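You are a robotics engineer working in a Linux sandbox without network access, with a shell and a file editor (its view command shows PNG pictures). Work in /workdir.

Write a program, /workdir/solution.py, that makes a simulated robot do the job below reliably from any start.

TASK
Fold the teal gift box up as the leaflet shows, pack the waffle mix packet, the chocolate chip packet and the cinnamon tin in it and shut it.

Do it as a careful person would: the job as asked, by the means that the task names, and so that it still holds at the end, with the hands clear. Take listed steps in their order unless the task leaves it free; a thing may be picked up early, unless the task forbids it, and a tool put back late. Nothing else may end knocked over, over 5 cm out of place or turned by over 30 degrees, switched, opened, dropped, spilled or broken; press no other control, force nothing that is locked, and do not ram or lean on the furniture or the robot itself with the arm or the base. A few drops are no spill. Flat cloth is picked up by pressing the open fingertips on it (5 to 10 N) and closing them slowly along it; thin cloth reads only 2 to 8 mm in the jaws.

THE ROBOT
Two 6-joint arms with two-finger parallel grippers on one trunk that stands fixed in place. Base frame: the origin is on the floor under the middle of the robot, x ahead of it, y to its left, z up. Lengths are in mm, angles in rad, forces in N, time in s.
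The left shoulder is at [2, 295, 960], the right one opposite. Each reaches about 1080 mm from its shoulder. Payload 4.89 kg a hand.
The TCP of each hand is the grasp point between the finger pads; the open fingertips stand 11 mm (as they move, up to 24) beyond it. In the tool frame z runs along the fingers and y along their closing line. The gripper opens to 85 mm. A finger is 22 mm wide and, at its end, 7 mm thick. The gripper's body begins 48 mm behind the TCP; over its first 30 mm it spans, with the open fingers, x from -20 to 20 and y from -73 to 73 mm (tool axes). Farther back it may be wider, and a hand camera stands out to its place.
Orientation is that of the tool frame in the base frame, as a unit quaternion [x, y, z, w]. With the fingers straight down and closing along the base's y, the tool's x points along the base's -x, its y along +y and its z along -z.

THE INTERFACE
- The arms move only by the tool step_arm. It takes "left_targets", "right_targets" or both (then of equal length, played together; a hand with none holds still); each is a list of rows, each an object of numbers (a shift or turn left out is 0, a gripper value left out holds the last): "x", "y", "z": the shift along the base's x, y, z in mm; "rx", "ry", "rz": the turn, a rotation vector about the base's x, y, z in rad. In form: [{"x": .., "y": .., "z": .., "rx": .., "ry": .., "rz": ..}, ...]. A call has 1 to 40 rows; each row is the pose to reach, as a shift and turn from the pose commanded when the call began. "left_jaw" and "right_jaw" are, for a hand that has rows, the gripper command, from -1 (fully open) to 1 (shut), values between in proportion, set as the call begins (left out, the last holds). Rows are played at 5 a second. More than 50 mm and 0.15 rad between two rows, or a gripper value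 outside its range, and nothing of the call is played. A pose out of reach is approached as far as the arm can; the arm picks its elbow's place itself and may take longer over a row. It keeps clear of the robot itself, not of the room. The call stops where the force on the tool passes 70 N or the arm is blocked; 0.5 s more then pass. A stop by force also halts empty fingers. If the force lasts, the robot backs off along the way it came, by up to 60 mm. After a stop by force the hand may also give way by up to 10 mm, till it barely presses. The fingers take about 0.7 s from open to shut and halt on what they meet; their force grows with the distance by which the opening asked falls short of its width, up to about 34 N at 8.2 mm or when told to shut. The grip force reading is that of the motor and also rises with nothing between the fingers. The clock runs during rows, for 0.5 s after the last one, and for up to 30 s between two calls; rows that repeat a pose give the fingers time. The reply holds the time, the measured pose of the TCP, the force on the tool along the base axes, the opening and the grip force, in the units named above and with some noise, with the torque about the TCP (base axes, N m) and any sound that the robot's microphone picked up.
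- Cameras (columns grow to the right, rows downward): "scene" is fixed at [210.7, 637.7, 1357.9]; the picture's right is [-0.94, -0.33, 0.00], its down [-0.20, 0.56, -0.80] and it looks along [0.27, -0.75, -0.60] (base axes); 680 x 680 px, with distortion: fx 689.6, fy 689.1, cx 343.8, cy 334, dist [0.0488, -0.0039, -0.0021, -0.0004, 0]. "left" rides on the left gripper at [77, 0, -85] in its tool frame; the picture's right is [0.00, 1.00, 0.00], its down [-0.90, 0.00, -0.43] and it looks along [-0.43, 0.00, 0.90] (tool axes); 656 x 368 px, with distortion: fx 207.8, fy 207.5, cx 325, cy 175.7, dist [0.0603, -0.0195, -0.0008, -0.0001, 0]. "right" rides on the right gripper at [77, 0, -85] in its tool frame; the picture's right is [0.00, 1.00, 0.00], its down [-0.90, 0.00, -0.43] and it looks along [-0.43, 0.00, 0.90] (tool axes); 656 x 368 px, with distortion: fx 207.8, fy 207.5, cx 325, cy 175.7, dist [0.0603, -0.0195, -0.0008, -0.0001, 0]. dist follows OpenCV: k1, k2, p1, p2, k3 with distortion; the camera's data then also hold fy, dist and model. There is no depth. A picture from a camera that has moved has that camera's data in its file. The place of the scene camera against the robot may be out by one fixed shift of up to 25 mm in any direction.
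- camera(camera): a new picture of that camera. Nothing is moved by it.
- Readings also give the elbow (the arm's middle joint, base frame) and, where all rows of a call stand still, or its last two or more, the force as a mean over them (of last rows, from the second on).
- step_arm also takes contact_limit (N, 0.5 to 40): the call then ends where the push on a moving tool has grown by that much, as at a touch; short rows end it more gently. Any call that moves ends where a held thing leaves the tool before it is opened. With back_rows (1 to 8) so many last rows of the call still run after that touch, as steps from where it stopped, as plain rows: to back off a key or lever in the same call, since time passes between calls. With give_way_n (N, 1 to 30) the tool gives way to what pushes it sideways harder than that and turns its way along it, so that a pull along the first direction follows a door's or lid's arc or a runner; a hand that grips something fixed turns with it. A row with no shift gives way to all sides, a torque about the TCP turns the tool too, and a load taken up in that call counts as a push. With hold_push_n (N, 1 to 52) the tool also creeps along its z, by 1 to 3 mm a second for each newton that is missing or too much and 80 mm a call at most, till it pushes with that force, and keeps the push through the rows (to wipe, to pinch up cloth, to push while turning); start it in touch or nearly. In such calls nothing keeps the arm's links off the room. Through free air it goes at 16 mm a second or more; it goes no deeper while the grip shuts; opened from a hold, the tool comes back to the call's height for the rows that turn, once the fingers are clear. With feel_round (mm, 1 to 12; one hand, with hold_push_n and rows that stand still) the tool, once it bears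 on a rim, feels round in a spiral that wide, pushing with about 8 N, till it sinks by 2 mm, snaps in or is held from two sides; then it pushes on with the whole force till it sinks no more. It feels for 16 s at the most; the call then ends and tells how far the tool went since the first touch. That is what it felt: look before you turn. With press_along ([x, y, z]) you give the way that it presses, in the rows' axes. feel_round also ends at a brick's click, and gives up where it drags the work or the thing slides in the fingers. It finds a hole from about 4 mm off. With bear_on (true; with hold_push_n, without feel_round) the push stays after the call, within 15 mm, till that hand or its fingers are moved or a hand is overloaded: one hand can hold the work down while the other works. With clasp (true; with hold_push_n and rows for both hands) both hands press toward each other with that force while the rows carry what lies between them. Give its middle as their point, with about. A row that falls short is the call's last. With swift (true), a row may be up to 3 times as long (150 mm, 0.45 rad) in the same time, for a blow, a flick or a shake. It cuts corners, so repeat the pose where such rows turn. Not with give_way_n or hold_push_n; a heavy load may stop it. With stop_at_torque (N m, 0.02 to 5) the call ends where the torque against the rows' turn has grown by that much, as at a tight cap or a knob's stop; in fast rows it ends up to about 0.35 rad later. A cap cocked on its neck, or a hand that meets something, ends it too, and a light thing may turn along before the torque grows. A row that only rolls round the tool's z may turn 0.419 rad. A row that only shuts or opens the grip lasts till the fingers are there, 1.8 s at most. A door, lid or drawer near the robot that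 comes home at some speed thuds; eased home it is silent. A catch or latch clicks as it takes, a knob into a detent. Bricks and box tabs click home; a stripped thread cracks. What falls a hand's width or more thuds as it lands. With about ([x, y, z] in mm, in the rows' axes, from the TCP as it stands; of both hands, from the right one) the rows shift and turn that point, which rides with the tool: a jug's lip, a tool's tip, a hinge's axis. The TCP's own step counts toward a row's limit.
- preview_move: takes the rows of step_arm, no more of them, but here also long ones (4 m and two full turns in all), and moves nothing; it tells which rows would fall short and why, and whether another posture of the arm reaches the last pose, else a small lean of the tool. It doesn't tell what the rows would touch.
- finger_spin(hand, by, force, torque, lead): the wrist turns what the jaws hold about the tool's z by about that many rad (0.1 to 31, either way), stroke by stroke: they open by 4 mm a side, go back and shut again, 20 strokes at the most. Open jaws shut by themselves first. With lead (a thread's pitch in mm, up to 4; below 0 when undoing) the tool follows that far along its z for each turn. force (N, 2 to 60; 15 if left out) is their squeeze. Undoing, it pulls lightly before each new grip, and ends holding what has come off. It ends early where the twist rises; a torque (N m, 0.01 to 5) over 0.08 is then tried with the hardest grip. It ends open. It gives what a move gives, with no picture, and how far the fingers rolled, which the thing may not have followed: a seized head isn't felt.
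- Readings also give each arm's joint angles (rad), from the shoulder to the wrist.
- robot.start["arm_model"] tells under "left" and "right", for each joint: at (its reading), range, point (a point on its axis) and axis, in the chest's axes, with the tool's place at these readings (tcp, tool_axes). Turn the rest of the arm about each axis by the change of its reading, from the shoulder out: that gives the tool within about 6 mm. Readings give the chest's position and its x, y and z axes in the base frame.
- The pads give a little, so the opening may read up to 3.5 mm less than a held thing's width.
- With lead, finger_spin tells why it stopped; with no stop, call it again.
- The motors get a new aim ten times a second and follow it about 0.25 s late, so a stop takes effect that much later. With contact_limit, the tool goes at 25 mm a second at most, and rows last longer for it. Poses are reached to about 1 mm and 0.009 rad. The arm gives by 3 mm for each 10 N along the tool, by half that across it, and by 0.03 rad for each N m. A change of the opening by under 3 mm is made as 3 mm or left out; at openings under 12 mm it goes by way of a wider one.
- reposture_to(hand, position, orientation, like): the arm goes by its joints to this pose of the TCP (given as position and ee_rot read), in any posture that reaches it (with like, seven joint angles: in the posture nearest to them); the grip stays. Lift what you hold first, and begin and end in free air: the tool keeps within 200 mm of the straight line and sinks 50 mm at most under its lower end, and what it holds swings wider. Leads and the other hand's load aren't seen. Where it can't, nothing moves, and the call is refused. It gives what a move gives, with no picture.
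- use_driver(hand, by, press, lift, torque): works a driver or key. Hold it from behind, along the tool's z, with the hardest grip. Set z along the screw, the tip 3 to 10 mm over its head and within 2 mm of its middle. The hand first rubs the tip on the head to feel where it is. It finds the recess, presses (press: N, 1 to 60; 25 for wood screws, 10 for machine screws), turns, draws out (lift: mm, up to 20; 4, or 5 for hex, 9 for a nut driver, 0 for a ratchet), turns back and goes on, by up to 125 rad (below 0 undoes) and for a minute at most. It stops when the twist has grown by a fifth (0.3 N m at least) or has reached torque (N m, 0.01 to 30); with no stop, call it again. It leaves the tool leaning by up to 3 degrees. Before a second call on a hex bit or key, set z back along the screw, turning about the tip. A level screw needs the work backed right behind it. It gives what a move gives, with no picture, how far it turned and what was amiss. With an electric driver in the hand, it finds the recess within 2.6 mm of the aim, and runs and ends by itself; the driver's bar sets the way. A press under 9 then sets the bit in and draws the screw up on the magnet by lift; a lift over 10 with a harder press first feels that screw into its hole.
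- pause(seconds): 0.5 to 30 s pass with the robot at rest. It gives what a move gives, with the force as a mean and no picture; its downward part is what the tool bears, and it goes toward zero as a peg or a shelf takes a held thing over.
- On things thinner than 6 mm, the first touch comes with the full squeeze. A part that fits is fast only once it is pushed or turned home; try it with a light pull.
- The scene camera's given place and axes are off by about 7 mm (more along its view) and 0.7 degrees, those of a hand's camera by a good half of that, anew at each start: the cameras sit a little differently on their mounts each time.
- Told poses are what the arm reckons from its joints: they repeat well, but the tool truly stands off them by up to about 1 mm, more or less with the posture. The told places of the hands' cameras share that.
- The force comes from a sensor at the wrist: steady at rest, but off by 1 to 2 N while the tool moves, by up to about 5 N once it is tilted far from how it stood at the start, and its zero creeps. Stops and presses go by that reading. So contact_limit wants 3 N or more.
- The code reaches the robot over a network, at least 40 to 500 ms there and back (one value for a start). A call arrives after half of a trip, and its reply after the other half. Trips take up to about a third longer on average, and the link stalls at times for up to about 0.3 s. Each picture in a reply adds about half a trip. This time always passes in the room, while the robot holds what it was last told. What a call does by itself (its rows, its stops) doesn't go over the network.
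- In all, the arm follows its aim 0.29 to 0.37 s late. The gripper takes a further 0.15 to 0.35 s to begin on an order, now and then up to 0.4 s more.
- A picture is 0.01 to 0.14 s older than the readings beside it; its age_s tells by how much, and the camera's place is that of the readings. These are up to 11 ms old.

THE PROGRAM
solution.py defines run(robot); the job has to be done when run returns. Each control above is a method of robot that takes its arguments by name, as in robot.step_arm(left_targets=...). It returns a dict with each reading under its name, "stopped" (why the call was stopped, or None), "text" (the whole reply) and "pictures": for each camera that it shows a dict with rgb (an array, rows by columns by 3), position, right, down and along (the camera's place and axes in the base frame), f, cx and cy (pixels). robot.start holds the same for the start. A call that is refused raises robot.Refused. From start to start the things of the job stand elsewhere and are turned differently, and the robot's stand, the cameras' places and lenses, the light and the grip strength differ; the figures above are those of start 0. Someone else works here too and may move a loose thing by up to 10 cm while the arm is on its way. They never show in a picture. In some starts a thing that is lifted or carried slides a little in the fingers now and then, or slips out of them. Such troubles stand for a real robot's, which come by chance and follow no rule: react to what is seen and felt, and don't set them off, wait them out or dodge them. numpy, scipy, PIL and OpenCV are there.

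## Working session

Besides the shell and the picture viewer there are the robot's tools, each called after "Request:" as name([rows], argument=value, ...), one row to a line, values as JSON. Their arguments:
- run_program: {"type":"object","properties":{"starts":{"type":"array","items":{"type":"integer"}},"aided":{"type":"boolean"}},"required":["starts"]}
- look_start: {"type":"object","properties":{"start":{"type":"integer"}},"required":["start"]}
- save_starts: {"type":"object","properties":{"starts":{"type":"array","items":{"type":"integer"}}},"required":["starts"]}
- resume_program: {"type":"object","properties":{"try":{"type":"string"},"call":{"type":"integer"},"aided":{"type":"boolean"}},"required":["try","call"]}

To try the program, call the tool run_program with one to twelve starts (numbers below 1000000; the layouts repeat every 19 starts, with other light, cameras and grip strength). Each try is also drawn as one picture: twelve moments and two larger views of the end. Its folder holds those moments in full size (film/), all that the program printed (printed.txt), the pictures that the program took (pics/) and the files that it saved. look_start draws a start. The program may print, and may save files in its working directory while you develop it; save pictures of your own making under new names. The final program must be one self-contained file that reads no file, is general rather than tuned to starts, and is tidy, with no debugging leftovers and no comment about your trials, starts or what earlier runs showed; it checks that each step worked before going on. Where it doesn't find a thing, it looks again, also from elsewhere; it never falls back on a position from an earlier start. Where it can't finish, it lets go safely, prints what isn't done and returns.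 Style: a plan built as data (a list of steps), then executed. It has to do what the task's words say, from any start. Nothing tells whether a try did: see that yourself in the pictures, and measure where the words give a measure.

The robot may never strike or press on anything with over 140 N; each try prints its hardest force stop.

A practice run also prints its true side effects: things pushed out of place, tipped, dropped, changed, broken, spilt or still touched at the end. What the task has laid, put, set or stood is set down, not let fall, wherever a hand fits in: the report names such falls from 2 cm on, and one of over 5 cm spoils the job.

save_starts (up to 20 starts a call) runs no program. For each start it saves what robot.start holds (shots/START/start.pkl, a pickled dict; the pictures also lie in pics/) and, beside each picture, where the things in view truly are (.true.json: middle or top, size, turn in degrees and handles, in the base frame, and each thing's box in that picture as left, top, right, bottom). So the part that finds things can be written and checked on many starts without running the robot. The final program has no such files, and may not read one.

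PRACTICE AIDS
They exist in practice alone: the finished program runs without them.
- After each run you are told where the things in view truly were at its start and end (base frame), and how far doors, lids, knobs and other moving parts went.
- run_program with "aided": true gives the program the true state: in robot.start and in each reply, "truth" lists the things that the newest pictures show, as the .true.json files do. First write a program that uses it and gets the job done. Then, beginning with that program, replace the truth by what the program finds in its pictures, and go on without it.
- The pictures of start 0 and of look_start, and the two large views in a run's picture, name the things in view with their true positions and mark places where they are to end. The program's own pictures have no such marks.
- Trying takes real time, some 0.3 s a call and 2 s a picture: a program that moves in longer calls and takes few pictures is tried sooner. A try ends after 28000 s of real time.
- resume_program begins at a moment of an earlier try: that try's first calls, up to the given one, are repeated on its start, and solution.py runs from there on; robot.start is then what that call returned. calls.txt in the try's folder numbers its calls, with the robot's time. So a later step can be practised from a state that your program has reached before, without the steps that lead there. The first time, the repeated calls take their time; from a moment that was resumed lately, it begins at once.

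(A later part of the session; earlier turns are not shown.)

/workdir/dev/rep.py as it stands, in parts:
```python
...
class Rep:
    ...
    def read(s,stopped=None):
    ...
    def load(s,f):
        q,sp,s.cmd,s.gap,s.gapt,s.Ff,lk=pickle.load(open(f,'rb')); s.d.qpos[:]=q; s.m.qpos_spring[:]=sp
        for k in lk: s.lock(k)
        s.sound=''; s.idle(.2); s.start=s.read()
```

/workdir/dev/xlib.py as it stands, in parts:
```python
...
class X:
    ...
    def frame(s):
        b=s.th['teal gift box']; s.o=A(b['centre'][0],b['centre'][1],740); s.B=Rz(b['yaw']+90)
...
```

View /workdir/tmp/m.png

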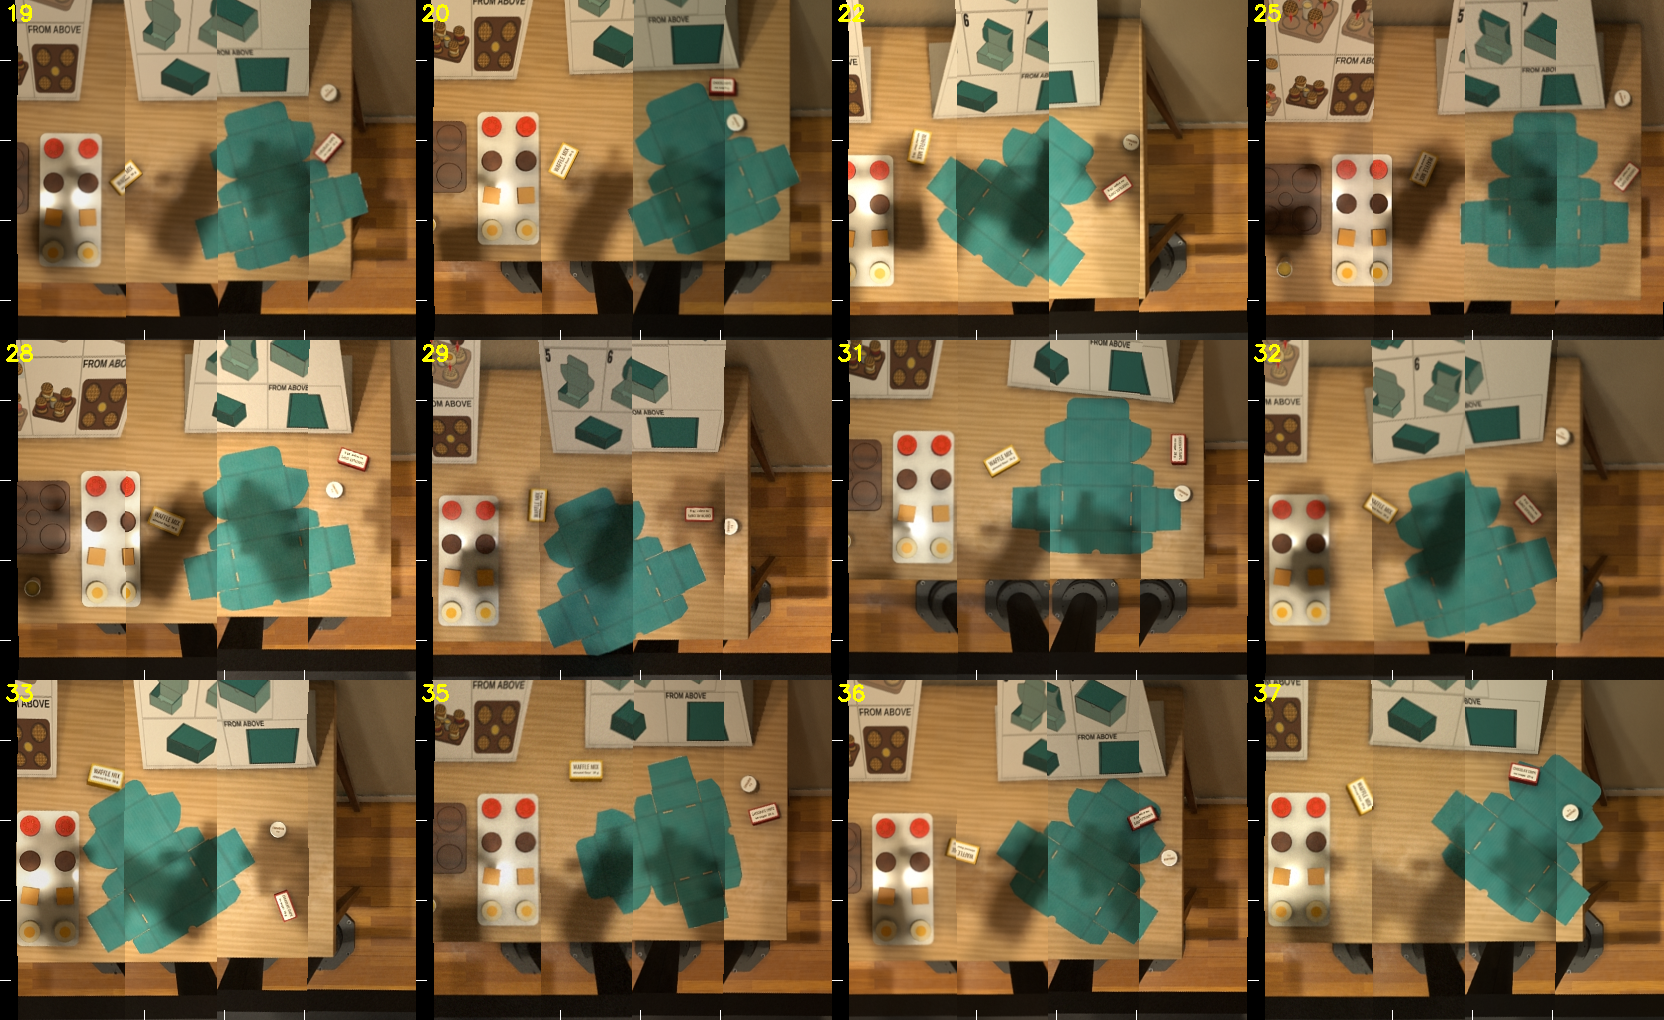

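```bash
cd /workdir && for r in 018 022 024 027 035 036 037; do echo $r $(ls runs/${r}_start8/pics | wc -l) $(ls runs/${r}_start8/pics | head -5); done; cat runs/036_start8/pics/$(ls runs/036_start8/pics | grep json | tail -1); python3 - <<'E'
import json,glob
for s in range(19):
    t=json.load(open(glob.glob(f'shots/{s}/pics/*scene.true.json')[0])); t=t.get('things',t) if isinstance(t,dict) else t
    d={x['name']:x for x in t}
    print(s,[(d[n]['size'],d[n]['foot_top_z'][0]) for n in('teal gift box','waffle mix packet','chocolate chip packet','cinnamon tin') if n in d])
E
```

```text
018 22 000_left.json 000_left.png 000_right.json 000_right.png 000_scene.json
022 54 036_right.json 036_right.png 049_right.json 049_right.png 050_scene.json
024 84 100_left.json 100_left.png 111_right.json 111_right.png 112_scene.json
027 72 162_left.json 162_left.png 163_scene.json 163_scene.png 169_right.json
035 58 214_left.json 214_left.png 217_left.json 217_left.png 218_right.json
036 52 263_scene.json 263_scene.png 264_right.json 264_right.png 265_left.json
037 146 314_left.json 314_left.png 327_right.json 327_right.png 328_scene.json
{"position": [406.0, 86.0, 868.5], "right": [-0.026, 0.9997, -0.0057], "down": [0.903, 0.0259, 0.4288], "along": [0.4288, 0.006, -0.9034], "f": 207.8, "cx": 325.0, "cy": 175.7, "fy": 207.5, "dist": [0.0603, -0.0195, -0.0008, -0.0001, 0], "model": "radial", "age_s": 0.036}0 [([181.0, 112.0, 2.0], 740.0), ([80.0, 44.0, 18.0], 740.0), ([70.0, 36.0, 17.0], 740.0), ([40.0, 40.0, 17.0], 740.0)]
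1 [([181.0, 112.0, 2.0], 740.0), ([80.0, 44.0, 18.0], 740.0), ([70.0, 36.0, 17.0], 740.0), ([40.0, 40.0, 17.0], 739.0)]
2 [([181.0, 112.0, 2.0], 740.0), ([80.0, 44.0, 18.0], 740.0), ([70.0, 36.0, 17.0], 740.0), ([40.0, 40.0, 17.0], 740.0)]
3 [([181.0, 112.0, 2.0], 740.0), ([80.0, 44.0, 18.0], 740.0), ([70.0, 36.0, 17.0], 740.0), ([40.0, 40.0, 17.0], 740.0)]
4 [([181.0, 112.0, 2.0], 740.0), ([80.0, 44.0, 18.0], 740.0), ([70.0, 36.0, 17.0], 740.0), ([40.0, 40.0, 17.0], 740.0)]
5 [([181.0, 112.0, 2.0], 740.0), ([80.0, 44.0, 18.0], 740.0), ([70.0, 36.0, 17.0], 740.0), ([40.0, 40.0, 17.0], 740.0)]
6 [([181.0, 112.0, 2.0], 740.0), ([80.0, 44.0, 18.0], 740.0), ([70.0, 36.0, 17.0], 740.0), ([40.0, 40.0, 17.0], 740.0)]
7 [([181.0, 112.0, 2.0], 740.0), ([80.0, 44.0, 18.0], 740.0), ([70.0, 36.0, 17.0], 740.0), ([40.0, 40.0, 17.0], 740.0)]
8 [([181.0, 112.0, 2.0], 740.0), ([80.0, 44.0, 18.0], 740.0), ([70.0, 36.0, 17.0], 740.0), ([40.0, 40.0, 17.0], 740.0)]
9 [([181.0, 112.0, 2.0], 740.0), ([80.0, 44.0, 18.0], 740.0), ([70.0, 36.0, 17.0], 740.0), ([40.0, 40.0, 17.0], 740.0)]
10 [([181.0, 112.0, 2.0], 740.0), ([80.0, 44.0, 18.0], 740.0), ([70.0, 36.0, 17.0], 740.0), ([40.0, 40.0, 17.0], 740.0)]
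11 [([181.0, 112.0, 2.0], 740.0), ([80.0, 44.0, 18.0], 740.0), ([70.0, 36.0, 17.0], 740.0), ([40.0, 40.0, 17.0], 740.0)]
12 [([181.0, 112.0, 2.0], 740.0), ([80.0, 44.0, 18.0], 740.0), ([70.0, 36.0, 17.0], 740.0), ([40.0, 40.0, 17.0], 739.0)]
13 [([181.0, 112.0, 2.0], 740.0), ([80.0, 44.0, 18.0], 740.0), ([70.0, 36.0, 17.0], 740.0), ([40.0, 40.0, 17.0], 740.0)]
14 [([181.0, 112.0, 2.0], 740.0), ([80.0, 44.0, 18.0], 740.0), ([70.0, 36.0, 17.0], 740.0), ([40.0, 40.0, 17.0], 740.0)]
15 [([181.0, 112.0, 2.0], 740.0), ([80.0, 44.0, 18.0], 742.0), ([70.0, 36.0, 17.0], 740.0), ([40.0, 40.0, 17.0], 740.0)]
16 [([181.0, 112.0, 2.0], 740.0), ([80.0, 44.0, 18.0], 740.0), ([70.0, 36.0, 17.0], 740.0), ([40.0, 40.0, 17.0], 740.0)]
17 [([181.0, 112.0, 2.0], 740.0), ([80.0, 44.0, 18.0], 740.0), ([70.0, 36.0, 17.0], 742.0), ([40.0, 40.0, 17.0], 740.0)]
18 [([181.0, 112.0, 2.0], 740.0), ([80.0, 44.0, 18.0], 740.0), ([70.0, 36.0, 17.0], 742.0), ([40.0, 40.0, 17.0], 742.0)]
```

```bash
cd /workdir && cat > tmp/mo.py <<'E'
import sys,cv2,numpy as np,glob
fs=sys.argv[2:]; n=int(sys.argv[1]); ims=[]
for f in fs:
    im=cv2.imread(f)
    if im.shape[0]>400: im=cv2.resize(im[230:500,180:660],(656,368))
    cv2.putText(im,f.split('/')[1][:3]+' '+f.split('/')[-1][:-4],(5,20),0,.6,(0,255,255),2); ims.append(im)
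while len(ims)%n: ims.append(ims[0]*0)
cv2.imwrite('tmp/m.png',np.vstack([np.hstack(ims[i:i+n]) for i in range(0,len(ims),n)]))
E
for r in 018 022 024 036 037; do echo $r $(ls runs/${r}_start8/pics | grep png | sed 's/.png//;s/_scene/s/;s/_left/l/;s/_right/r/'); done; cat runs/024_start8/printed.txt | cut -c1-150 | head -30
```

```text
018 000l 000r 000s 018r 022r 025r 027r 030s 031r 032l 034r
022 036r 049r 050s 053r 055s 060r 061s 063r 064s 071s 072r 073l 075s 076r 077l 080s 081r 082l 084s 085r 086l 088s 089r 090l 092s 093r 094l
024 100l 111r 112s 114r 115s 118r 119s 121r 122s 130s 131r 132l 135l 136s 138l 139s 142l 143s 145l 146s 151l 152s 155l 156s 158l 159s 161l 162s 164l 165s 167l 168s 170l 171s 173l 174s 176s 177r 178l 180s 181r 182l
036 263s 264r 265l 267s 268r 269l 275r 276s 278r 279s 281r 282s 284r 285s 287r 288s 290r 291s 293r 294s 301s 302r 303l 307s 308r 309l
037 314l 327r 328s 331l 332s 334l 335s 337l 338s 340l 341s 343l 344s 346l 347s 349l 350s 362l 363s 366r 367s 369r 370s 372r 373s 375r 376s 378r 379s 381r 382s 384r 385s 393s 394r 395l 397s 398r 399l 403s 404r 405l 407l 408s 410l 411s 413s 414r 415l 417l 418s 421s 422r 423l 425s 426r 427l 429s 430r 431l 433l 434s 436l 437s 439s 440r 441l 443s 444r 445l 447s 448r 449l
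  resync right 1 [-0.8 -0.1 -4.4]
  resync right 2 [1.4 0.7 0.5]
  resync left 4 [-1.8  0.3  0.3]
[10] ear over: [1.1 0.9 1. ] 5.0 0 bw=71 fw=84 lfe=-4 l=-1 rbe=158 rfe=-4 | F [-0.1  0.3  0.6] [ 0.  -0.8  1.1]
[13] ear free: [0. 0. 1.] 5.0 0 bw=69 fw=84 lbe=-1 lfe=-4 rfe=-4 | F [-0.6 -0.   0.8] [1.2 0.5 1. ]
  resync right 14 [-1.7 -0.4 -1.1]
[17] ear over: [0. 0. 1.] 5.0 0 bw=69 fw=84 lbe=-1 lfe=-4 rbe=85 rfe=164 | F [-0.8 -0.2  0.4] [ 0.9 -0.1  0.6]
[20] ear free: [ 1.  -0.1  1. ] 5.0 0 bw=69 fw=84 lbe=-1 lfe=-4 rbe=85 rfe=88 | F [-0.4  0.   0.4] [0.1 0.3 0.3]
[29] grip: [1.1 0.9 1. ] 5.0 0 bw=68 fw=84 lfe=-4 rbe=85 rfe=88 | F [-0.3  0.5  0.7] [0.  0.  0.2]
[33] ear over: [1.1 0.9 1. ] 5.0 0 bw=68 fw=84 lbe=-1 lfe=165 rbe=85 rfe=88 | F [ 0.3  1.5 -0.7] [-0.4 -0.2  0.5]
[36] ear free: [1.1 0.9 1. ] 5.0 0 bw=68 fw=84 lfe=88 llw=1 rbe=85 rfe=88 | F [-0.6  1.4 -0.9] [0.2 0.3 0.3]
[40] ear over: [1.1 0.9 1. ] 5.0 0 bw=70 fw=84 lbe=160 lfe=120 llw=1 l=-1 rbe=85 rfe=88 | F [-0.4  2.2  3.1] [ 0.1 -0.4  0. ]
  # 41 left hand out of reach, approached as far as the arm can: row 11 (row 11: the arm would meet the robot's body; short by 20.0 mm and 0.0 rad)
  resync left 41 [ 20.5 -34.  -46.5]
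[43] ear free: [1.1 0.9 1. ] 5.0 0 fw=84 lbe=86 lfe=88 llw=1 rbe=85 rfe=88 | F [-0.1  2.   1.5] [ 0.8  0.  -0.3]
  resync right 44 [ 1.5 -0.1  0.7]
[49] under: [ 1.9 -1.2 18. ] 5.0 11 bw=69 fw=90 lbe=86 lfe=88 rbe=84 rfe=88 row=10 | F [0.  2.7 0.6] [ 0.6 -0.1  0.2]
[53] up: [ 2.  -0.2  1. ] 5.0 0 bw=69 fw=90 lbe=88 lfe=89 liw=4 llw=1 low=86 lwt=4 rbe=84 rfe=88 row=1 | F [-0.2  3.1  0.4] [ 0.1 -0.8  0. ]
[56] gap 25: [ 2.  -0.2  1. ] 5.0 0 bw=69 fw=90 lbe=93 liw=13 llw=1 low=90 lwt=25 rbe=84 rfe=88 row=1 | F [-0.3  4.7  0.9] [-0.2 -2.3  0. ]
[59] gap 50: [ 2.  -0.2  1. ] 5.0 0 bw=69 fw=90 lbe=96 liw=13 llw=1 low=90 lwt=44 rbe=84 rfe=88 row=1 | F [-0.2  3.5  1.6] [ 0.2 -1.6  0. ]
[62] gap 50: [ 2.  -0.2  1. ] 5.0 0 bw=69 fw=90 lbe=96 liw=48 llw=1 low=90 lwt=41 rbe=84 rfe=88 row=1 | F [-0.8  2.6  1.7] [ 0.5 -0.7 -0.1]
[65] gap 42: [ 2.  -0.2  1. ] 5.0 0 bw=69 fw=90 lbe=91 lfe=91 liw=101 llw=1 low=90 lwt=17 rbe=84 rfe=88 row=1 | F [-1.9  0.7 10.6] [ 0.3 -0.2 -0.6]
[68] gap 26: [2.1 0.8 1. ] 5.0 0 bw=69 fw=90 lbe=90 lfe=99 liw=111 llw=1 low=91 lwt=20 rbe=84 rfe=88 row=1 | F [ -4.  -11.3  29.6] [ 1.   0.8 -0.7]
[71] gap 12: [2.1 0.8 1. ] 5.0 0 bw=70 fw=90 lbe=90 lfe=90 liw=120 llw=1 low=90 lwt=46 rbe=84 rfe=88 row=1 | F [-1.1 -1.6 11.4] [ 1.8  5.1 -0.8]
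[75] pinch: [1.1 0.9 1. ] 5.0 0 bw=71 fw=90 lfe=90 liw=129 llw=1 low=90 lwt=48 rbe=84 rfe=88 row=1 | F [-0.6  0.3  4.6] [-0.3 -0.2  0.3]
[79] free: [2.3 2.8 1. ] 5.0 0 bw=71 fw=90 lfe=90 liw=113 llw=1 low=90 lwt=30 rbe=84 rfe=88 row=1 | F [-1.9 -6.5  9.8] [ 1.3  5.2 -1.7]
```

```bash
cd /workdir && python3 tmp/mo.py 3 runs/018_start8/pics/{018_right,031_right,034_right}.png runs/022_start8/pics/{049_right,089_right,094_left}.png runs/024_start8/pics/{114_right,122_scene,138_left}.png runs/036_start8/pics/{264_right,303_left,308_right}.png runs/037_start8/pics/{349_left,404_right,448_right}.png
```

```text
(no output)
```

View /workdir/tmp/m.png

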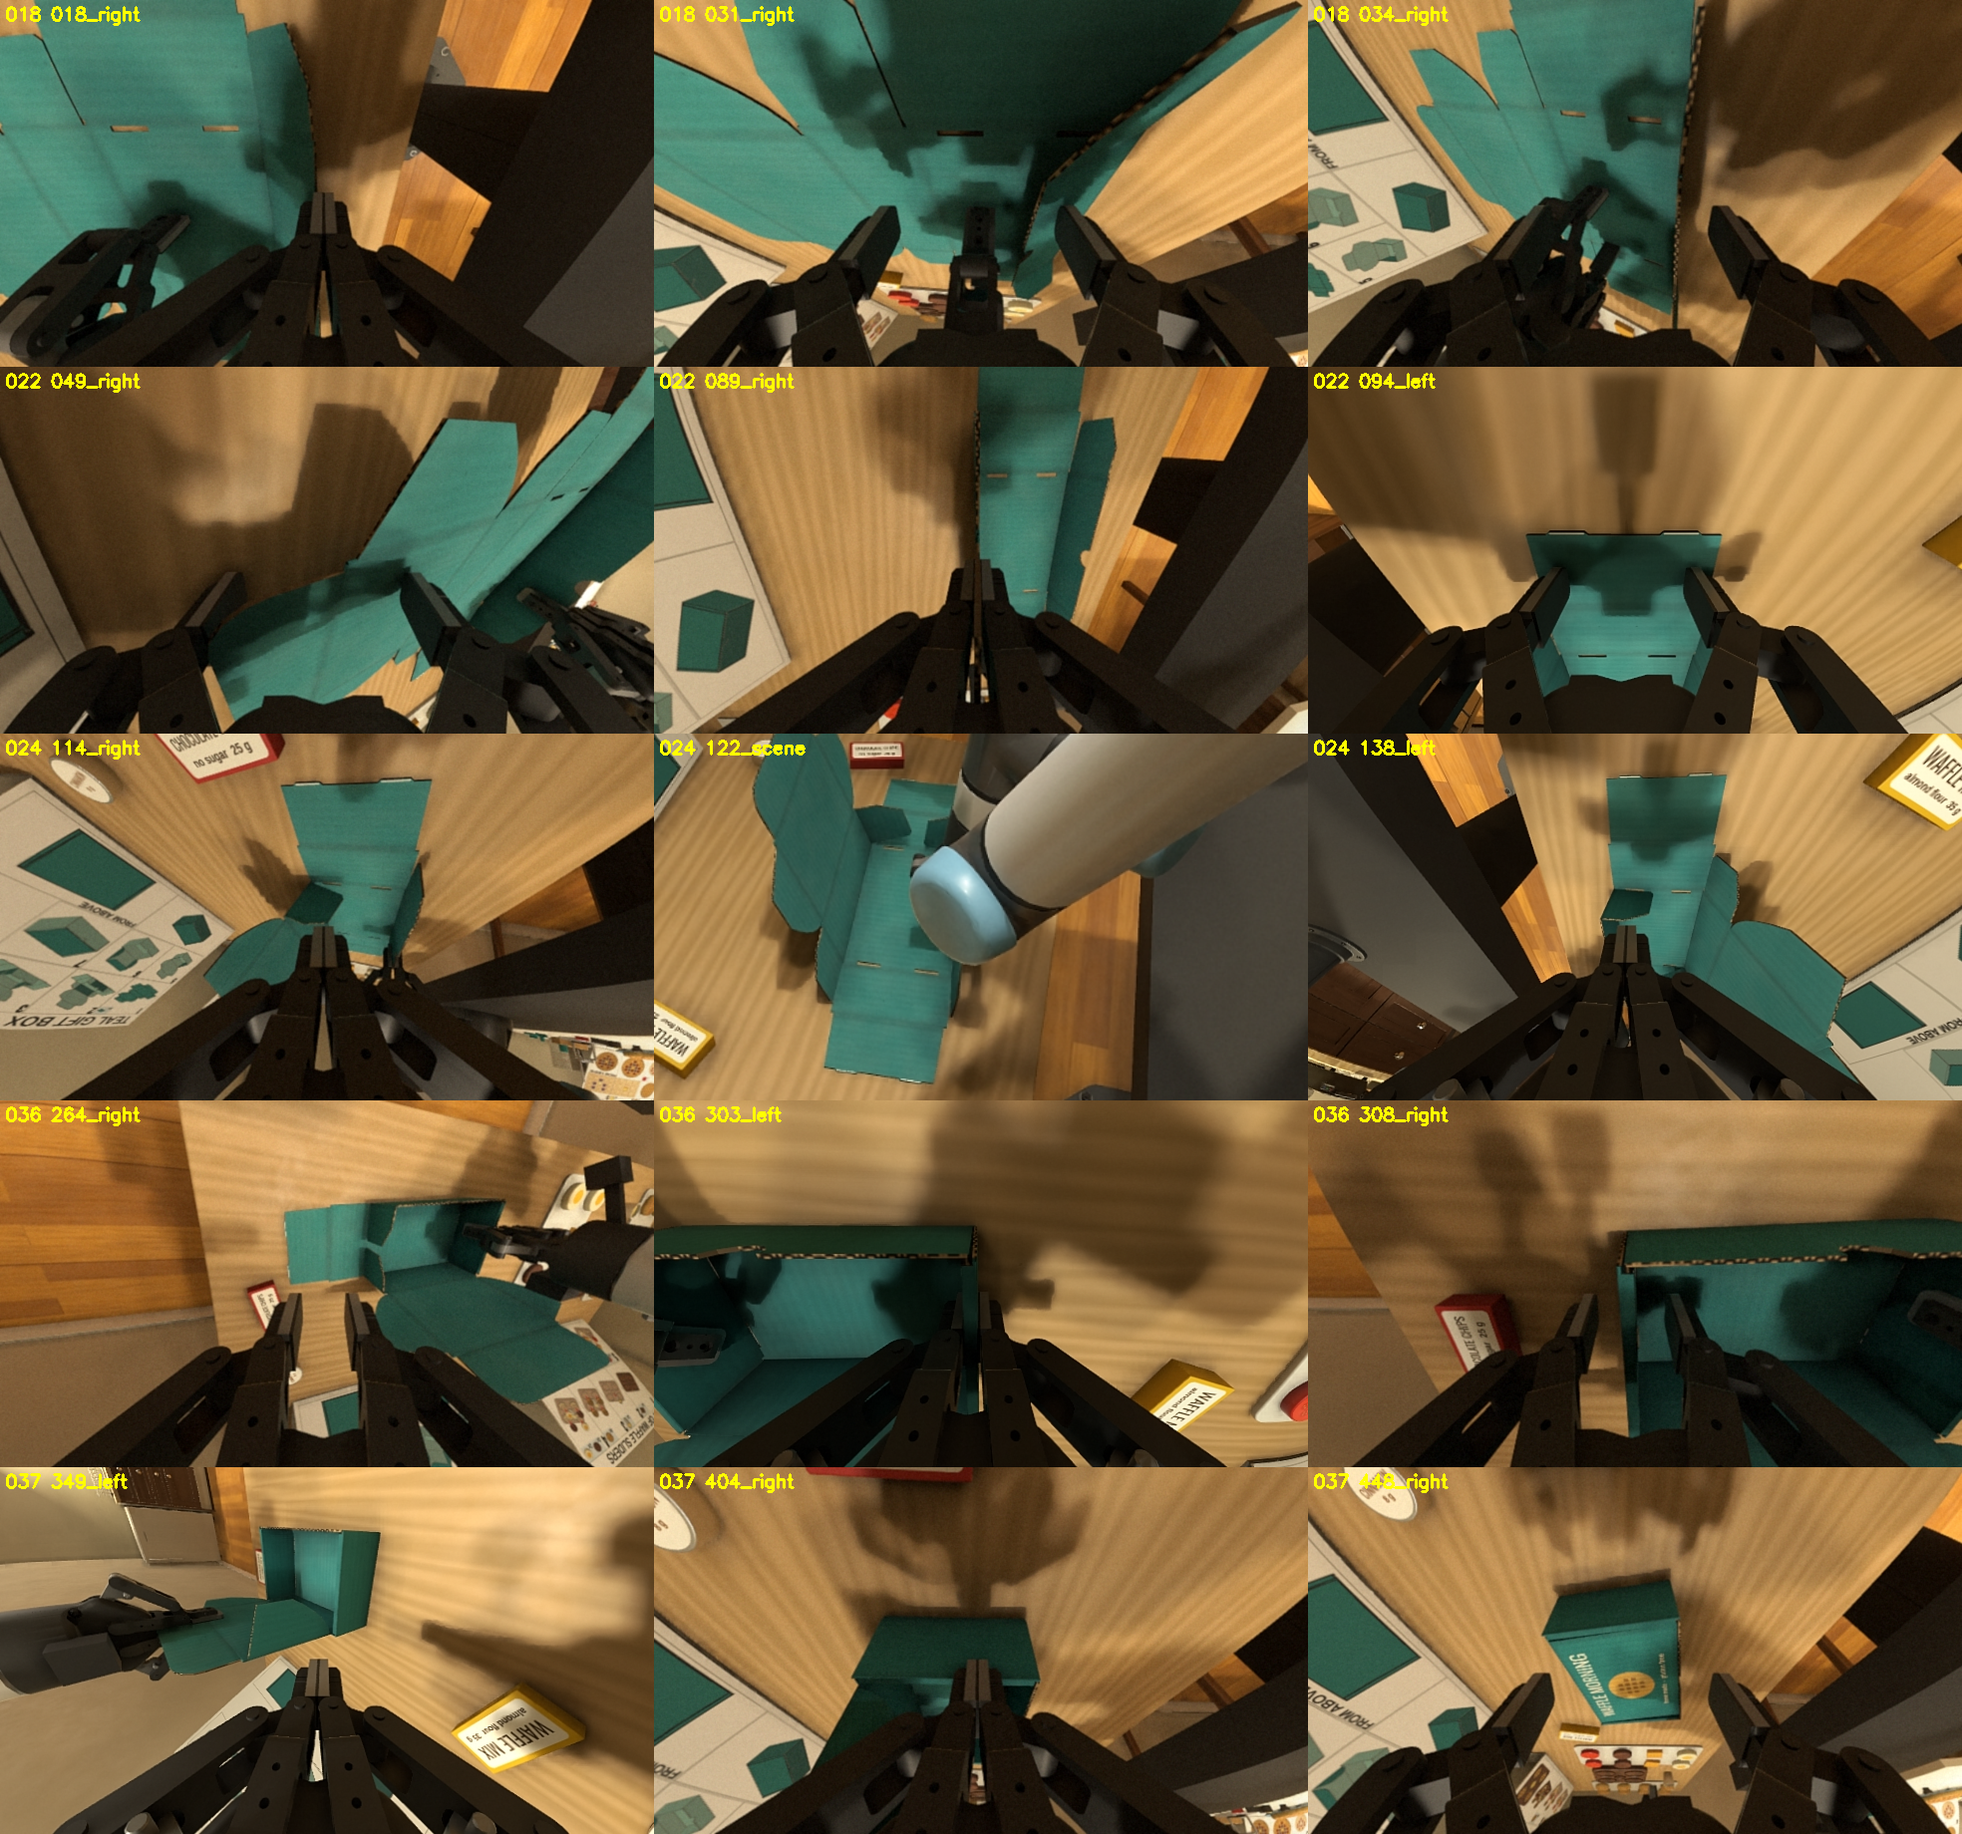

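```bash
cd /workdir
cat > dev/p0_geom.py <<'E'
"""Fold the teal gift box, pack the two packets and the tin in it, and shut it.

Lengths are in mm and angles in degrees. The box frame has its origin under the
middle of the floor panel, u toward the lid, v to the left and z up.
"""
from collections import namedtuple

import cv2
import numpy as np
from scipy.spatial.transform import Rotation
import pickle, traceback  #DEV
np.set_printoptions(precision=1, suppress=True, linewidth=200)  #DEV


class Trouble(Exception):
    """A step did not come out as meant."""


# ---------------------------------------------------------------- geometry

def vec(*values):
    return np.array(values, float)


def unit(vectors):
    return vectors / np.maximum(np.linalg.norm(vectors, axis=-1, keepdims=True), 1e-9)


def sin(angle):
    return np.sin(np.radians(angle))


def cos(angle):
    return np.cos(np.radians(angle))


def wrap(angle, period=360):
    return (angle + period / 2) % period - period / 2


def turn(axis, angle):
    """The rotation matrix about a unit axis."""
    x, y, z = axis
    cross = np.array([[0, -z, y], [z, 0, -x], [-y, x, 0]], float)
    return np.eye(3) + sin(angle) * cross + (1 - cos(angle)) * cross @ cross


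def rise(angle):
    """The direction in the u-z plane that is this far above +u."""
    return vec(cos(angle), 0, sin(angle))


X, Y, Z = np.eye(3)

# ---------------------------------------------------------------- the box

CARD = 1.8           # thickness
HALF_U = 55.7        # from the middle to the creases of the front and back wall
HALF_V = 90.8        # from the middle to the creases of the side walls
WALL = 58.2          # height of the walls
EAR_V = 88.5         # from the middle to the creases of the ears
LID = 109.7          # from the lid's crease to that of the tuck flap
WING_V = 82.4        # from the middle to the creases of the lid's wings
SIDES = {1: 'left', -1: 'right'}

Panel = namedtuple('Panel', 'name parent crease axis outline')


def blank_panels():
    """The flat blank as a tree of panels; a positive angle folds a panel up."""
    def whole(half):
        return half + [(u, -v) for u, v in reversed(half)]

    back, tuck = HALF_U + WALL, HALF_U + WALL + LID
    ear = [(59, EAR_V), (59, 133), (63, 137.5), (98, 137.5), (112, 113), (112.5, EAR_V)]
    wing = [(116, WING_V), (119, 93), (128, 105), (145, 119), (165, 131.5), (204, 131.5),
            (222.5, WING_V)]
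    panels = [
        Panel('floor', None, (0, 0), Y, whole([(-HALF_U, HALF_V), (HALF_U, HALF_V)])),
        Panel('front wall', 'floor', (-HALF_U, 0), Y,
              whole([(-104, 4), (-108, 9), (-back, 11), (-back, EAR_V), (-HALF_U, EAR_V)])),
        Panel('back wall', 'floor', (HALF_U, 0), -Y, whole([(HALF_U, EAR_V), (back, EAR_V)])),
        Panel('lid', 'back wall', (back, 0), -Y, whole([(back, WING_V), (tuck, WING_V)])),
        Panel('tuck flap', 'lid', (tuck, 0), -Y,
              whole([(tuck, 78), (261, 78), (271, 73), (276, 62)])),
    ]
    for sign, side in SIDES.items():
        for name, parent, outline in (
                ('front ear', 'front wall', [(-u, v) for u, v in ear]),
                ('back ear', 'back wall', ear),
                ('outer wall', 'floor',
                 [(-57.5, HALF_V), (-57.5, 148.7), (57.5, 148.7), (57.5, HALF_V)]),
                ('wall top', side + ' outer wall',
                 [(-54.5, 148.7), (-54.5, 153.5), (54.5, 153.5), (54.5, 148.7)]),
                ('inner wall', side + ' wall top',
                 [(-54.5, 153.5), (-52, 210.3), (52, 210.3), (54.5, 153.5)]),
                ('lid wing', 'lid', wing)):
            outline = [(u, sign * v) for u, v in outline]
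            panels.append(Panel(f'{side} {name}', parent, outline[0], sign * X, outline))
    return panels


PANELS = blank_panels()
INDEX = {panel.name: k for k, panel in enumerate(PANELS)}
CREASES = [panel.name for panel in PANELS[1:]]
CORNERS = np.array([(u, v, 0) for panel in PANELS for u, v in panel.outline], float)


def panel_raster():
    """Which panel lies at each half millimetre of the flat blank (-1: none)."""
    raster = np.full((1200, 1200), -1, np.int16)
    for k, panel in enumerate(PANELS):
        corners = np.round((np.array(panel.outline) + 300) * 32).astype(np.int32)
        cv2.fillPoly(raster, [corners], k, shift=4)
    return raster


def outline_samples(spacing=4):
    """Points along all panel outlines: panel index, place and outward normal."""
    owners, places, normals = [], [], []
    for k, panel in enumerate(PANELS):
        corners = np.array([(u, v, 0) for u, v in panel.outline], float)
        following = np.roll(corners, -1, axis=0)
        sense = np.sign(np.cross(corners, following)[:, 2].sum())
        for a, b in zip(corners, following):
            count = int(np.linalg.norm(b - a) / spacing)
            for share in (np.arange(count) + 1) / (count + 1):
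                owners.append(k)
                places.append(a + share * (b - a))
                normals.append(sense * np.cross(unit(b - a), Z))
    return np.array(owners), np.array(places), np.array(normals)


RASTER = panel_raster()
EDGE_OWNER, EDGE_PLACE, EDGE_NORMAL = outline_samples()


def flat_box(x, y, z, heading):
    """The state of a box: its place and heading, and the angle of every crease."""
    return dict(x=x, y=y, z=z, heading=heading, **dict.fromkeys(CREASES, 0.0))


def box_frame(box):
    return vec(box['x'], box['y'], box['z']), turn(Z, box['heading'])


def panel_frames(box):
    """Rotations and shifts that take each panel from the flat blank to the base frame."""
    origin, axes = box_frame(box)
    rotations, shifts = [axes], [origin + Z * CARD / 2]
    for panel in PANELS[1:]:
        parent, crease = INDEX[panel.parent], vec(*panel.crease, 0)
        fold = turn(panel.axis, box[panel.name])
        rotations.append(rotations[parent] @ fold)
        shifts.append(shifts[parent] + rotations[parent] @ (crease - fold @ crease))
    return np.array(rotations), np.array(shifts)


def cast(frames, eye, rays):
    """The first panel that each ray meets (-1: none), and how far away."""
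    rotations, shifts = frames
    starts = np.einsum('kji,kj->ki', rotations, eye - shifts)[:, None]
    ways = rays @ rotations
    with np.errstate(divide='ignore', invalid='ignore'):
        reach = np.nan_to_num(-starts[..., 2] / ways[..., 2], posinf=-1, neginf=-1)
    cells = np.clip((starts[..., :2] + reach[..., None] * ways[..., :2] + 300.25) * 2, 0, 1199)
    met = RASTER[cells[..., 1].astype(int), cells[..., 0].astype(int)]
    reach = np.where((met == np.arange(len(PANELS))[:, None]) & (reach > 0), reach, np.inf)
    nearest = reach.min(axis=0)
    return np.where(np.isfinite(nearest), reach.argmin(axis=0), -1), nearest


# ---------------------------------------------------------------- the grippers

def tip_depth(gap):
    """How far the fingertips stand beyond the TCP at this opening."""
    return np.sqrt(57.5 ** 2 - (37 - (85 - gap) / 2) ** 2) - 33


def gripper_balls(gap):
    """Balls (x, y, z, radius in the tool frame) that cover a gripper and its wrist."""
    tip, half = tip_depth(gap), gap / 2
    finger = [(half + 3, tip - 7, 14), (half + 5, tip - 19, 15), (half + 6, tip - 32, 17),
              (half + 18, tip - 47, 23), (half / 2 + 34, -48, 25), (46, -72, 28)]
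    body = [(0, 0, -75, 37), (-35, 0, -98, 32), (0, 0, -120, 48), (0, 0, -165, 50),
            (0, 0, -215, 60), (0, 0, -270, 70), (77, 0, -95, 27)]
    return np.array([(0, sign * y, z, r) for y, z, r in finger for sign in (1, -1)] + body)
E
cat > dev/p1_vision.py <<'E'


# ---------------------------------------------------------------- pictures

class View:
    """One picture of a hand camera, with the places of the grippers that hide parts of it."""

    def __init__(self, picture, mount, balls):
        self.rgb = np.asarray(picture['rgb'], np.float32)
        self.told_eye = np.array(picture['position'], float)
        self.told_axes = np.array([picture[axis] for axis in ('right', 'down', 'along')], float)
        self.focal = vec(picture['f'], picture.get('fy', picture['f']))
        self.centre = vec(picture['cx'], picture['cy'])
        self.lens = np.array(picture.get('dist', [0] * 5), float)
        self.mount = mount
        self.balls = balls[np.linalg.norm(balls[:, :3] - self.told_eye, axis=1) > balls[:, 3]]

    def place(self, mount=None):
        """The camera's true place and axes; mount is its shift and turn from the told ones."""
        mount = self.mount if mount is None else mount
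        fix = Rotation.from_rotvec(mount[3:], degrees=True).as_matrix()
        return self.told_eye + mount[:3] @ self.told_axes, fix @ self.told_axes

    def pixels(self, points):
        """Where points of the base frame show; far outside the picture if they don't."""
        eye, axes = self.place()
        x, y, depth = np.moveaxis((points - eye) @ axes.T, -1, 0)
        ahead = depth > 0.45 * np.hypot(x, y)
        x, y = (np.where(ahead, c / np.maximum(depth, 1e-6), 0) for c in (x, y))
        k1, k2, p1, p2, k3 = self.lens
        r2 = x * x + y * y
        gain = 1 + r2 * (k1 + r2 * (k2 + r2 * k3))
        bent = np.stack([x * gain + 2 * p1 * x * y + p2 * (r2 + 2 * x * x),
                         y * gain + 2 * p2 * x * y + p1 * (r2 + 2 * y * y)], -1)
        return np.where(ahead[..., None], bent * self.focal + self.centre, -99).astype(np.float32)

    def shows(self, points):
        """Which points lie in the picture with no gripper in front of them."""
        pixels = self.pixels(points)
        inside = np.all((pixels > 1) & (pixels < vec(*self.rgb.shape[1::-1]) - 2), axis=-1)
        eye = self.place()[0]
        rays, toward = points - eye, self.balls[:, :3] - eye
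        distance = np.linalg.norm(rays, axis=-1, keepdims=True)
        along = rays @ toward.T / distance
        miss = (toward ** 2).sum(axis=1) - along ** 2
        hidden = (miss < self.balls[:, 3] ** 2) & (along > 0) & (along < distance + 30)
        return inside & ~hidden.any(axis=-1)

    def colours(self, points):
        """The colours at a two-dimensional array of points."""
        return cv2.remap(self.rgb, self.pixels(points), None, cv2.INTER_LINEAR)

    def ray_grid(self, step):
        """Unit rays through an even spread of pixels."""
        rows, columns = self.rgb.shape[:2]
        grid = np.mgrid[3:columns - 3:step, 3:rows - 3:step].reshape(2, -1).T
        plain = cv2.undistortPoints(((grid - self.centre) / self.focal)[:, None],
                                    np.eye(3), self.lens)[:, 0]
        return unit(np.column_stack([plain, np.ones(len(plain))])) @ self.place()[1]


def tealness(colours):
    """From 0 for the table and for grey things to 1 for the card, in light or shade."""
    red, green = colours[..., 0], colours[..., 1]
    return np.clip(((green - red) / (green + red + 8) + 0.02) / 0.18, 0, 1)


# ---------------------------------------------------------------- measuring the box

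def find_edges(view, box, reach):
    """Matches the box's outline, as it should show, to the picture within reach pixels.

    Returns for each match the outline sample, its place on the face toward the camera, the
    weight and, in the camera's axes, the plane of sight in which the edge was found.
    """
    frames = rotations, shifts = panel_frames(box)
    eye, axes = view.place()
    own = rotations[EDGE_OWNER]
    points = np.einsum('nij,nj->ni', own, EDGE_PLACE) + shifts[EDGE_OWNER]
    face = np.sign(np.einsum('ni,ni->n', own[:, :, 2], eye - points))[:, None] * CARD / 2
    points = points + face * own[:, :, 2]
    outward = np.einsum('nij,nj->ni', own, EDGE_NORMAL)
    distance = np.linalg.norm(points - eye, axis=1, keepdims=True)
    across = unit(np.cross(np.cross(outward, own[:, :, 2]), points - eye))
    across *= np.sign(np.einsum('ni,ni->n', across, outward))[:, None]
    pixel = across * distance / view.focal[0]
    middle = points - face * own[:, :, 2]
    before, behind = (cast(frames, eye, middle + side * 2.5 * pixel - eye)[0] for side in (-1, 1))
    free = behind < 0
    bend = np.abs(np.einsum('ni,ni->n', own[:, :, 2], rotations[behind][:, :, 2]))
    fit = (before == EDGE_OWNER) & (free | (bend < cos(35)))
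    fit &= view.shows(points + 3 * pixel) & view.shows(points - 3 * pixel)
    chosen = np.flatnonzero(fit)
    if not len(chosen):
        return chosen, np.zeros((0, 3)), np.zeros(0), np.zeros((0, 3))

    offsets = np.arange(-reach - 3, reach + 3.1, 0.5)
    strips = points[chosen, None] + offsets[:, None] * pixel[chosen, None]
    colours = cv2.blur(view.colours(strips), (3, 1))
    teal, green = tealness(colours), np.log(colours[..., 1] + 12)
    inner, outer = slice(2, -10), slice(10, -2)
    free = free[chosen, None]
    shade = np.abs(green[:, 4:-8] - green[:, 8:-4]) * np.minimum(teal[:, inner], teal[:, outer])
    strength = np.where(free, teal[:, inner] - teal[:, outer], np.minimum(4 * shade, 1))
    signal = np.where(free, colours[..., 1] - colours[..., 0], green)
    slope = signal[:, 5:-7] - signal[:, 7:-5]
    slope = np.where(free, np.maximum(slope, 0), np.abs(slope))
    slope = slope / (slope.max(axis=1, keepdims=True) + 1e-6)
    offsets = offsets[6:-6]
    score = strength * (0.3 + slope) * (1 - 0.4 * np.abs(offsets) / reach)
    best = np.where(view.shows(strips[:, outer]), score, 0).argmax(axis=1)
    near = slope ** 2 * (np.abs(offsets - offsets[best, None]) < 1.6)
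    found = (near * offsets).sum(axis=1) / (near.sum(axis=1) + 1e-9)
    good = (strength[np.arange(len(best)), best] > 0.5) & (np.abs(offsets[best]) < reach)

    chosen, found = chosen[good], found[good, None]
    sight = unit(points[chosen] + found * pixel[chosen] - eye)
    normal = unit(across[chosen] - sight * np.einsum('ni,ni->n', across[chosen], sight)[:, None])
    planes = normal @ axes.T * view.focal[0] / distance[chosen]
    return chosen, EDGE_PLACE[chosen] + face[chosen] * Z, np.where(free[good, 0], 1, 0.5), planes


Fit = namedtuple('Fit', 'box doubt matched')


def fit_box(views, box, leeway, reaches=(10, 6, 4, 3), mounts=()):
    """Adjusts the values named in leeway (each with its spread) till the outline fits.

    The camera mounts given are adjusted too, in place. The result tells the remaining doubt
    of each value and how many outline samples fit.
    """
    names, count = list(leeway), len(leeway)
    spread = np.concatenate([list(leeway.values())] + [[3, 3, 3, .3, .3, .3]] * len(mounts))
    prior = np.concatenate([[box[name] for name in names], np.zeros(6 * len(mounts))])
    values = np.concatenate([prior[:count], *mounts])

    def state(values):
        return {**box, **dict(zip(names, values))}

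    def misses(values):
        rotations, shifts = panel_frames(state(values))
        trial = {id(mount): values[count + 6 * k:][:6] for k, mount in enumerate(mounts)}
        result = []
        for view, (chosen, places, _, planes) in zip(views, matches):
            eye, axes = view.place(trial.get(id(view.mount)))
            owners = EDGE_OWNER[chosen]
            points = np.einsum('nij,nj->ni', rotations[owners], places) + shifts[owners]
            result.append(np.einsum('ni,ni->n', (points - eye) @ axes.T, planes))
        return np.concatenate(result)

    for reach in reaches:
        matches = [find_edges(view, state(values), reach) for view in views]
        trust = np.concatenate([match[2] for match in matches]) ** 2 / 4
        miss = misses(values)
        slopes = np.column_stack([(misses(values + step) - miss) / step.sum()
                                  for step in np.diag(spread / 100)])
        change = np.zeros(len(values))
        for scale in np.geomspace(reach, max(0.7, reach / 5), 6):
            weights = trust / (1 + ((miss + slopes @ change) / scale) ** 2) ** 2
            stiffness = slopes.T @ (weights[:, None] * slopes) + np.diag(spread ** -2.0)
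            change = -np.linalg.solve(stiffness, slopes.T @ (weights * miss)
                                      + (values - prior) / spread ** 2)
        values = values + change
        for k, mount in enumerate(mounts):
            mount[:] = values[count + 6 * k:][:6]
    doubt = np.sqrt(np.diag(np.linalg.inv(stiffness)))
    fit_box.last = (matches, misses(values))  #DEV
    return Fit(state(values), dict(zip(names, doubt)), int((np.abs(misses(values)) < 1.2).sum()))


class Silhouette:
    """Scores states of the box by how well they cover the teal in some views."""

    def __init__(self, views, box, step=5):
        self.parts = []
        middle = box_frame(box)[0] + 60 * Z
        for view in views:
            eye, rays = view.place()[0], view.ray_grid(step)
            rays = rays[np.linalg.norm(np.cross(rays, middle - eye), axis=1) < 300]
            rays = rays[view.shows(eye + 300 * rays)]
            if len(rays):
                teal = tealness(view.colours(eye + 300 * rays[:, None]))[:, 0]
                self.parts.append((eye, rays, 2 * teal - 1))

    def score(self, box):
        frames = panel_frames(box)
        return sum(votes[cast(frames, eye, rays)[0] >= 0].sum() for eye, rays, votes in self.parts)

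    def search(self, box, options, rounds=1):
        """Tries the options of each value in turn, and keeps what is clearly better."""
        best = self.score(box)
        for _ in range(rounds):
            for name, values in options.items():
                scores = [self.score({**box, name: value}) for value in values]
                if max(scores) > best + 3:
                    best, box = max(scores), {**box, name: float(values[np.argmax(scores)])}
        return box
E
cat > dev/tv.py <<'E'
"""offline helpers"""
import pickle,sys,json,glob,time
exec(''.join(open(f'dev/{n}.py').read() for n in('p0_geom','p1_vision','p2_scene') if glob.glob(f'dev/{n}.py')))
STS=(19,20,22,25,28,29,31,32,33,35,36,37)
CAM=np.array([[0,1,0],[-.9,0,-.43],[-.43,0,.9]]); CAM=unit(CAM)
def ownballs(p,gap=85):
    Aa=np.array([p[k] for k in('right','down','along')]); R=Aa.T@CAM; t=np.array(p['position'])-R@vec(77,0,-85)
    b=gripper_balls(gap); return np.column_stack([b[:,:3]@R.T+t,b[:,3]])
def load38(st):
    d=pickle.load(open(f'runs/038_start{st}/data.pkl','rb')); M={'L':np.zeros(6),'R':np.zeros(6)}
    V={n:View(p,M['L' if n[0]=='L' or n=='waf' else 'R'],ownballs(p)) for n,p in d['pics'].items() if n!='S'}
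    return V,M,d['truth']
def truebox(T):
    b=T['teal gift box']; P=np.array([T[n]['pivot'] for n in('tuck flap','front wall') if n in T])
    return flat_box(b['centre'][0],b['centre'][1],740.,b['yaw']+90)
def overlay(view,box,s=2,reach=3):
    im=cv2.resize(view.rgb[...,::-1],None,fx=s,fy=s,interpolation=cv2.INTER_CUBIC).clip(0,255).astype(np.uint8)
    g=view.place()[0]+300*view.ray_grid(8)
    for q in view.pixels(g[~view.shows(g)]): cv2.circle(im,tuple(int(c) for c in (q+.5)*s),1,(255,0,255),-1)
    R,t=panel_frames(box); P=np.einsum('nij,nj->ni',R[EDGE_OWNER],EDGE_PLACE)+t[EDGE_OWNER]
    for q in view.pixels(P): cv2.circle(im,tuple(int(c) for c in (q+.5)*s),0,(255,255,255),-1)
    ch,pl,w,planes=find_edges(view,box,reach); eye,ax=view.place()
    P=np.einsum('nij,nj->ni',R[EDGE_OWNER[ch]],pl)+t[EDGE_OWNER[ch]]; m=np.einsum('ni,ni->n',(P-eye)@ax.T,planes)
    for q,k,e in zip(view.pixels(P),w,m): cv2.circle(im,tuple(int(c) for c in (q+.5)*s),1,(0,0,255) if abs(e)>1.2 else (0,255,0) if k==1 else (0,255,255),-1)
    return im
E
cat > tmp/t1.py <<'E'
exec(open('dev/tv.py').read())
for st in STS:
    V,M,T=load38(st); b=truebox(T); t0=time.time()
    vs=[V[n] for n in('L1','L2','L3','L4','R1','R2','R3','R4')]
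    f=fit_box(vs,{**b,'x':b['x']+5,'heading':b['heading']+2},dict(x=20,y=20,z=10,heading=5),mounts=list(M.values()))
    m=fit_box.last[1]
    print(st,np.array([f.box[k]-b[k] for k in('x','y','z','heading')]),np.round(list(f.doubt.values()),2),f.matched,len(m),'med %.2f mad %.2f'%(np.median(m),np.median(abs(m))),M['L'],M['R'],'%.1fs'%(time.time()-t0))
    if st==19: cv2.imwrite('tmp/m.png',np.vstack([overlay(V[n],f.box) for n in('L3','R1')]))
E
python3 tmp/t1.py
```

```text
19 [-0.7 -0.7 -0.2  0.6] [0.2 0.3 1.6 0.1] 1991 2172 med 0.03 mad 0.32 [ 0.7  2.6  3.2 -0.  -0.5  0.5] [ 1.1 -2.7  1.1 -0.2 -0.1  0.2] 0.2s
20 [ 0.3 -0.7  0.9  0.5] [0.2 0.3 1.6 0.1] 1904 2024 med 0.05 mad 0.29 [ 0.4  1.6 -0.7 -0.1 -0.   0. ] [3.7 1.6 2.4 0.2 0.1 0.2] 0.2s
22 [-0.2  0.8 -1.5  0.5] [0.2 0.3 1.6 0.1] 1975 2116 med 0.03 mad 0.31 [ 4.1  1.4 -4.4  0.2 -0.2 -0. ] [ 1.3  1.2  2.3 -0.3 -0.2 -0.6] 0.2s
25 [-0.3 -0.5 -4.8 -0.1] [0.2 0.3 1.6 0.1] 2066 2218 med 0.03 mad 0.27 [ 0.7 -4.7 -2.2 -0.  -0.4 -0. ] [-0.4  0.8  1.7  0.2 -0.   0.2] 0.2s
28 [-0.2 -0.6 -0.1 -0.2] [0.2 0.3 1.6 0.1] 2138 2328 med 0.00 mad 0.32 [ 0.5 -1.3  9.2 -0.1  0.  -0.1] [ 5.5 -3.4 -3.6  0.2 -0.2 -0.3] 0.2s
29 [-1.5  0.1 -8.3  0.2] [0.2 0.3 1.6 0.1] 2228 2440 med 0.01 mad 0.32 [ 0.6 -1.1 -1.9  0.  -0.5 -0.1] [ 0.7 -2.7 -0.   0.   0.1  0.1] 0.2s
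31 [ 0.3  0.1 -1.6 -0. ] [0.2 0.3 1.6 0.1] 1938 2104 med 0.04 mad 0.29 [-2.7  1.8  0.1  0.  -0.2  0.2] [ 6.2 -0.6 -0.7  0.1  0.3 -0. ] 0.2s
32 [-0.4  0.3 -1.3 -0.3] [0.2 0.3 1.6 0.1] 2174 2345 med 0.05 mad 0.30 [ 1.7  2.5 -5.   0.1 -0.2 -0.1] [-0.2 -3.7  9.3  0.1 -0.   0.1] 0.2s
33 [ 0.8  0.4 -0.4  0.4] [0.2 0.3 1.6 0.1] 1872 2044 med -0.01 mad 0.28 [-0.9  1.7  8.1  0.4 -0.2  0.3] [ 3.6  1.3 -4.6  0.4 -0.1  0.3] 0.2s
35 [ 0.5  0.  -2.7  0.5] [0.3 0.2 1.5 0.1] 2106 2275 med 0.06 mad 0.30 [ 2.2  0.9 -0.6 -0.1 -0.1  0.1] [-0.8 -3.8 -0.9  0.2 -0.1  0.2] 0.2s
36 [-0.2  1.1 -6.4 -0.4] [0.2 0.2 1.5 0.1] 2034 2164 med 0.03 mad 0.27 [-1.8  1.   2.8  0.1 -0.3 -0.3] [-3.1 -1.4 -5.4 -0.2 -0.1  0. ] 0.2s
37 [-0.6  1.7 -0.6 -0.5] [0.2 0.2 1.6 0.1] 1789 1918 med -0.02 mad 0.25 [ 0.6 -1.4  2.5  0.1 -0.3  0. ] [-1.3  4.1  2.   0.2  0.1 -0.3] 0.2s
```

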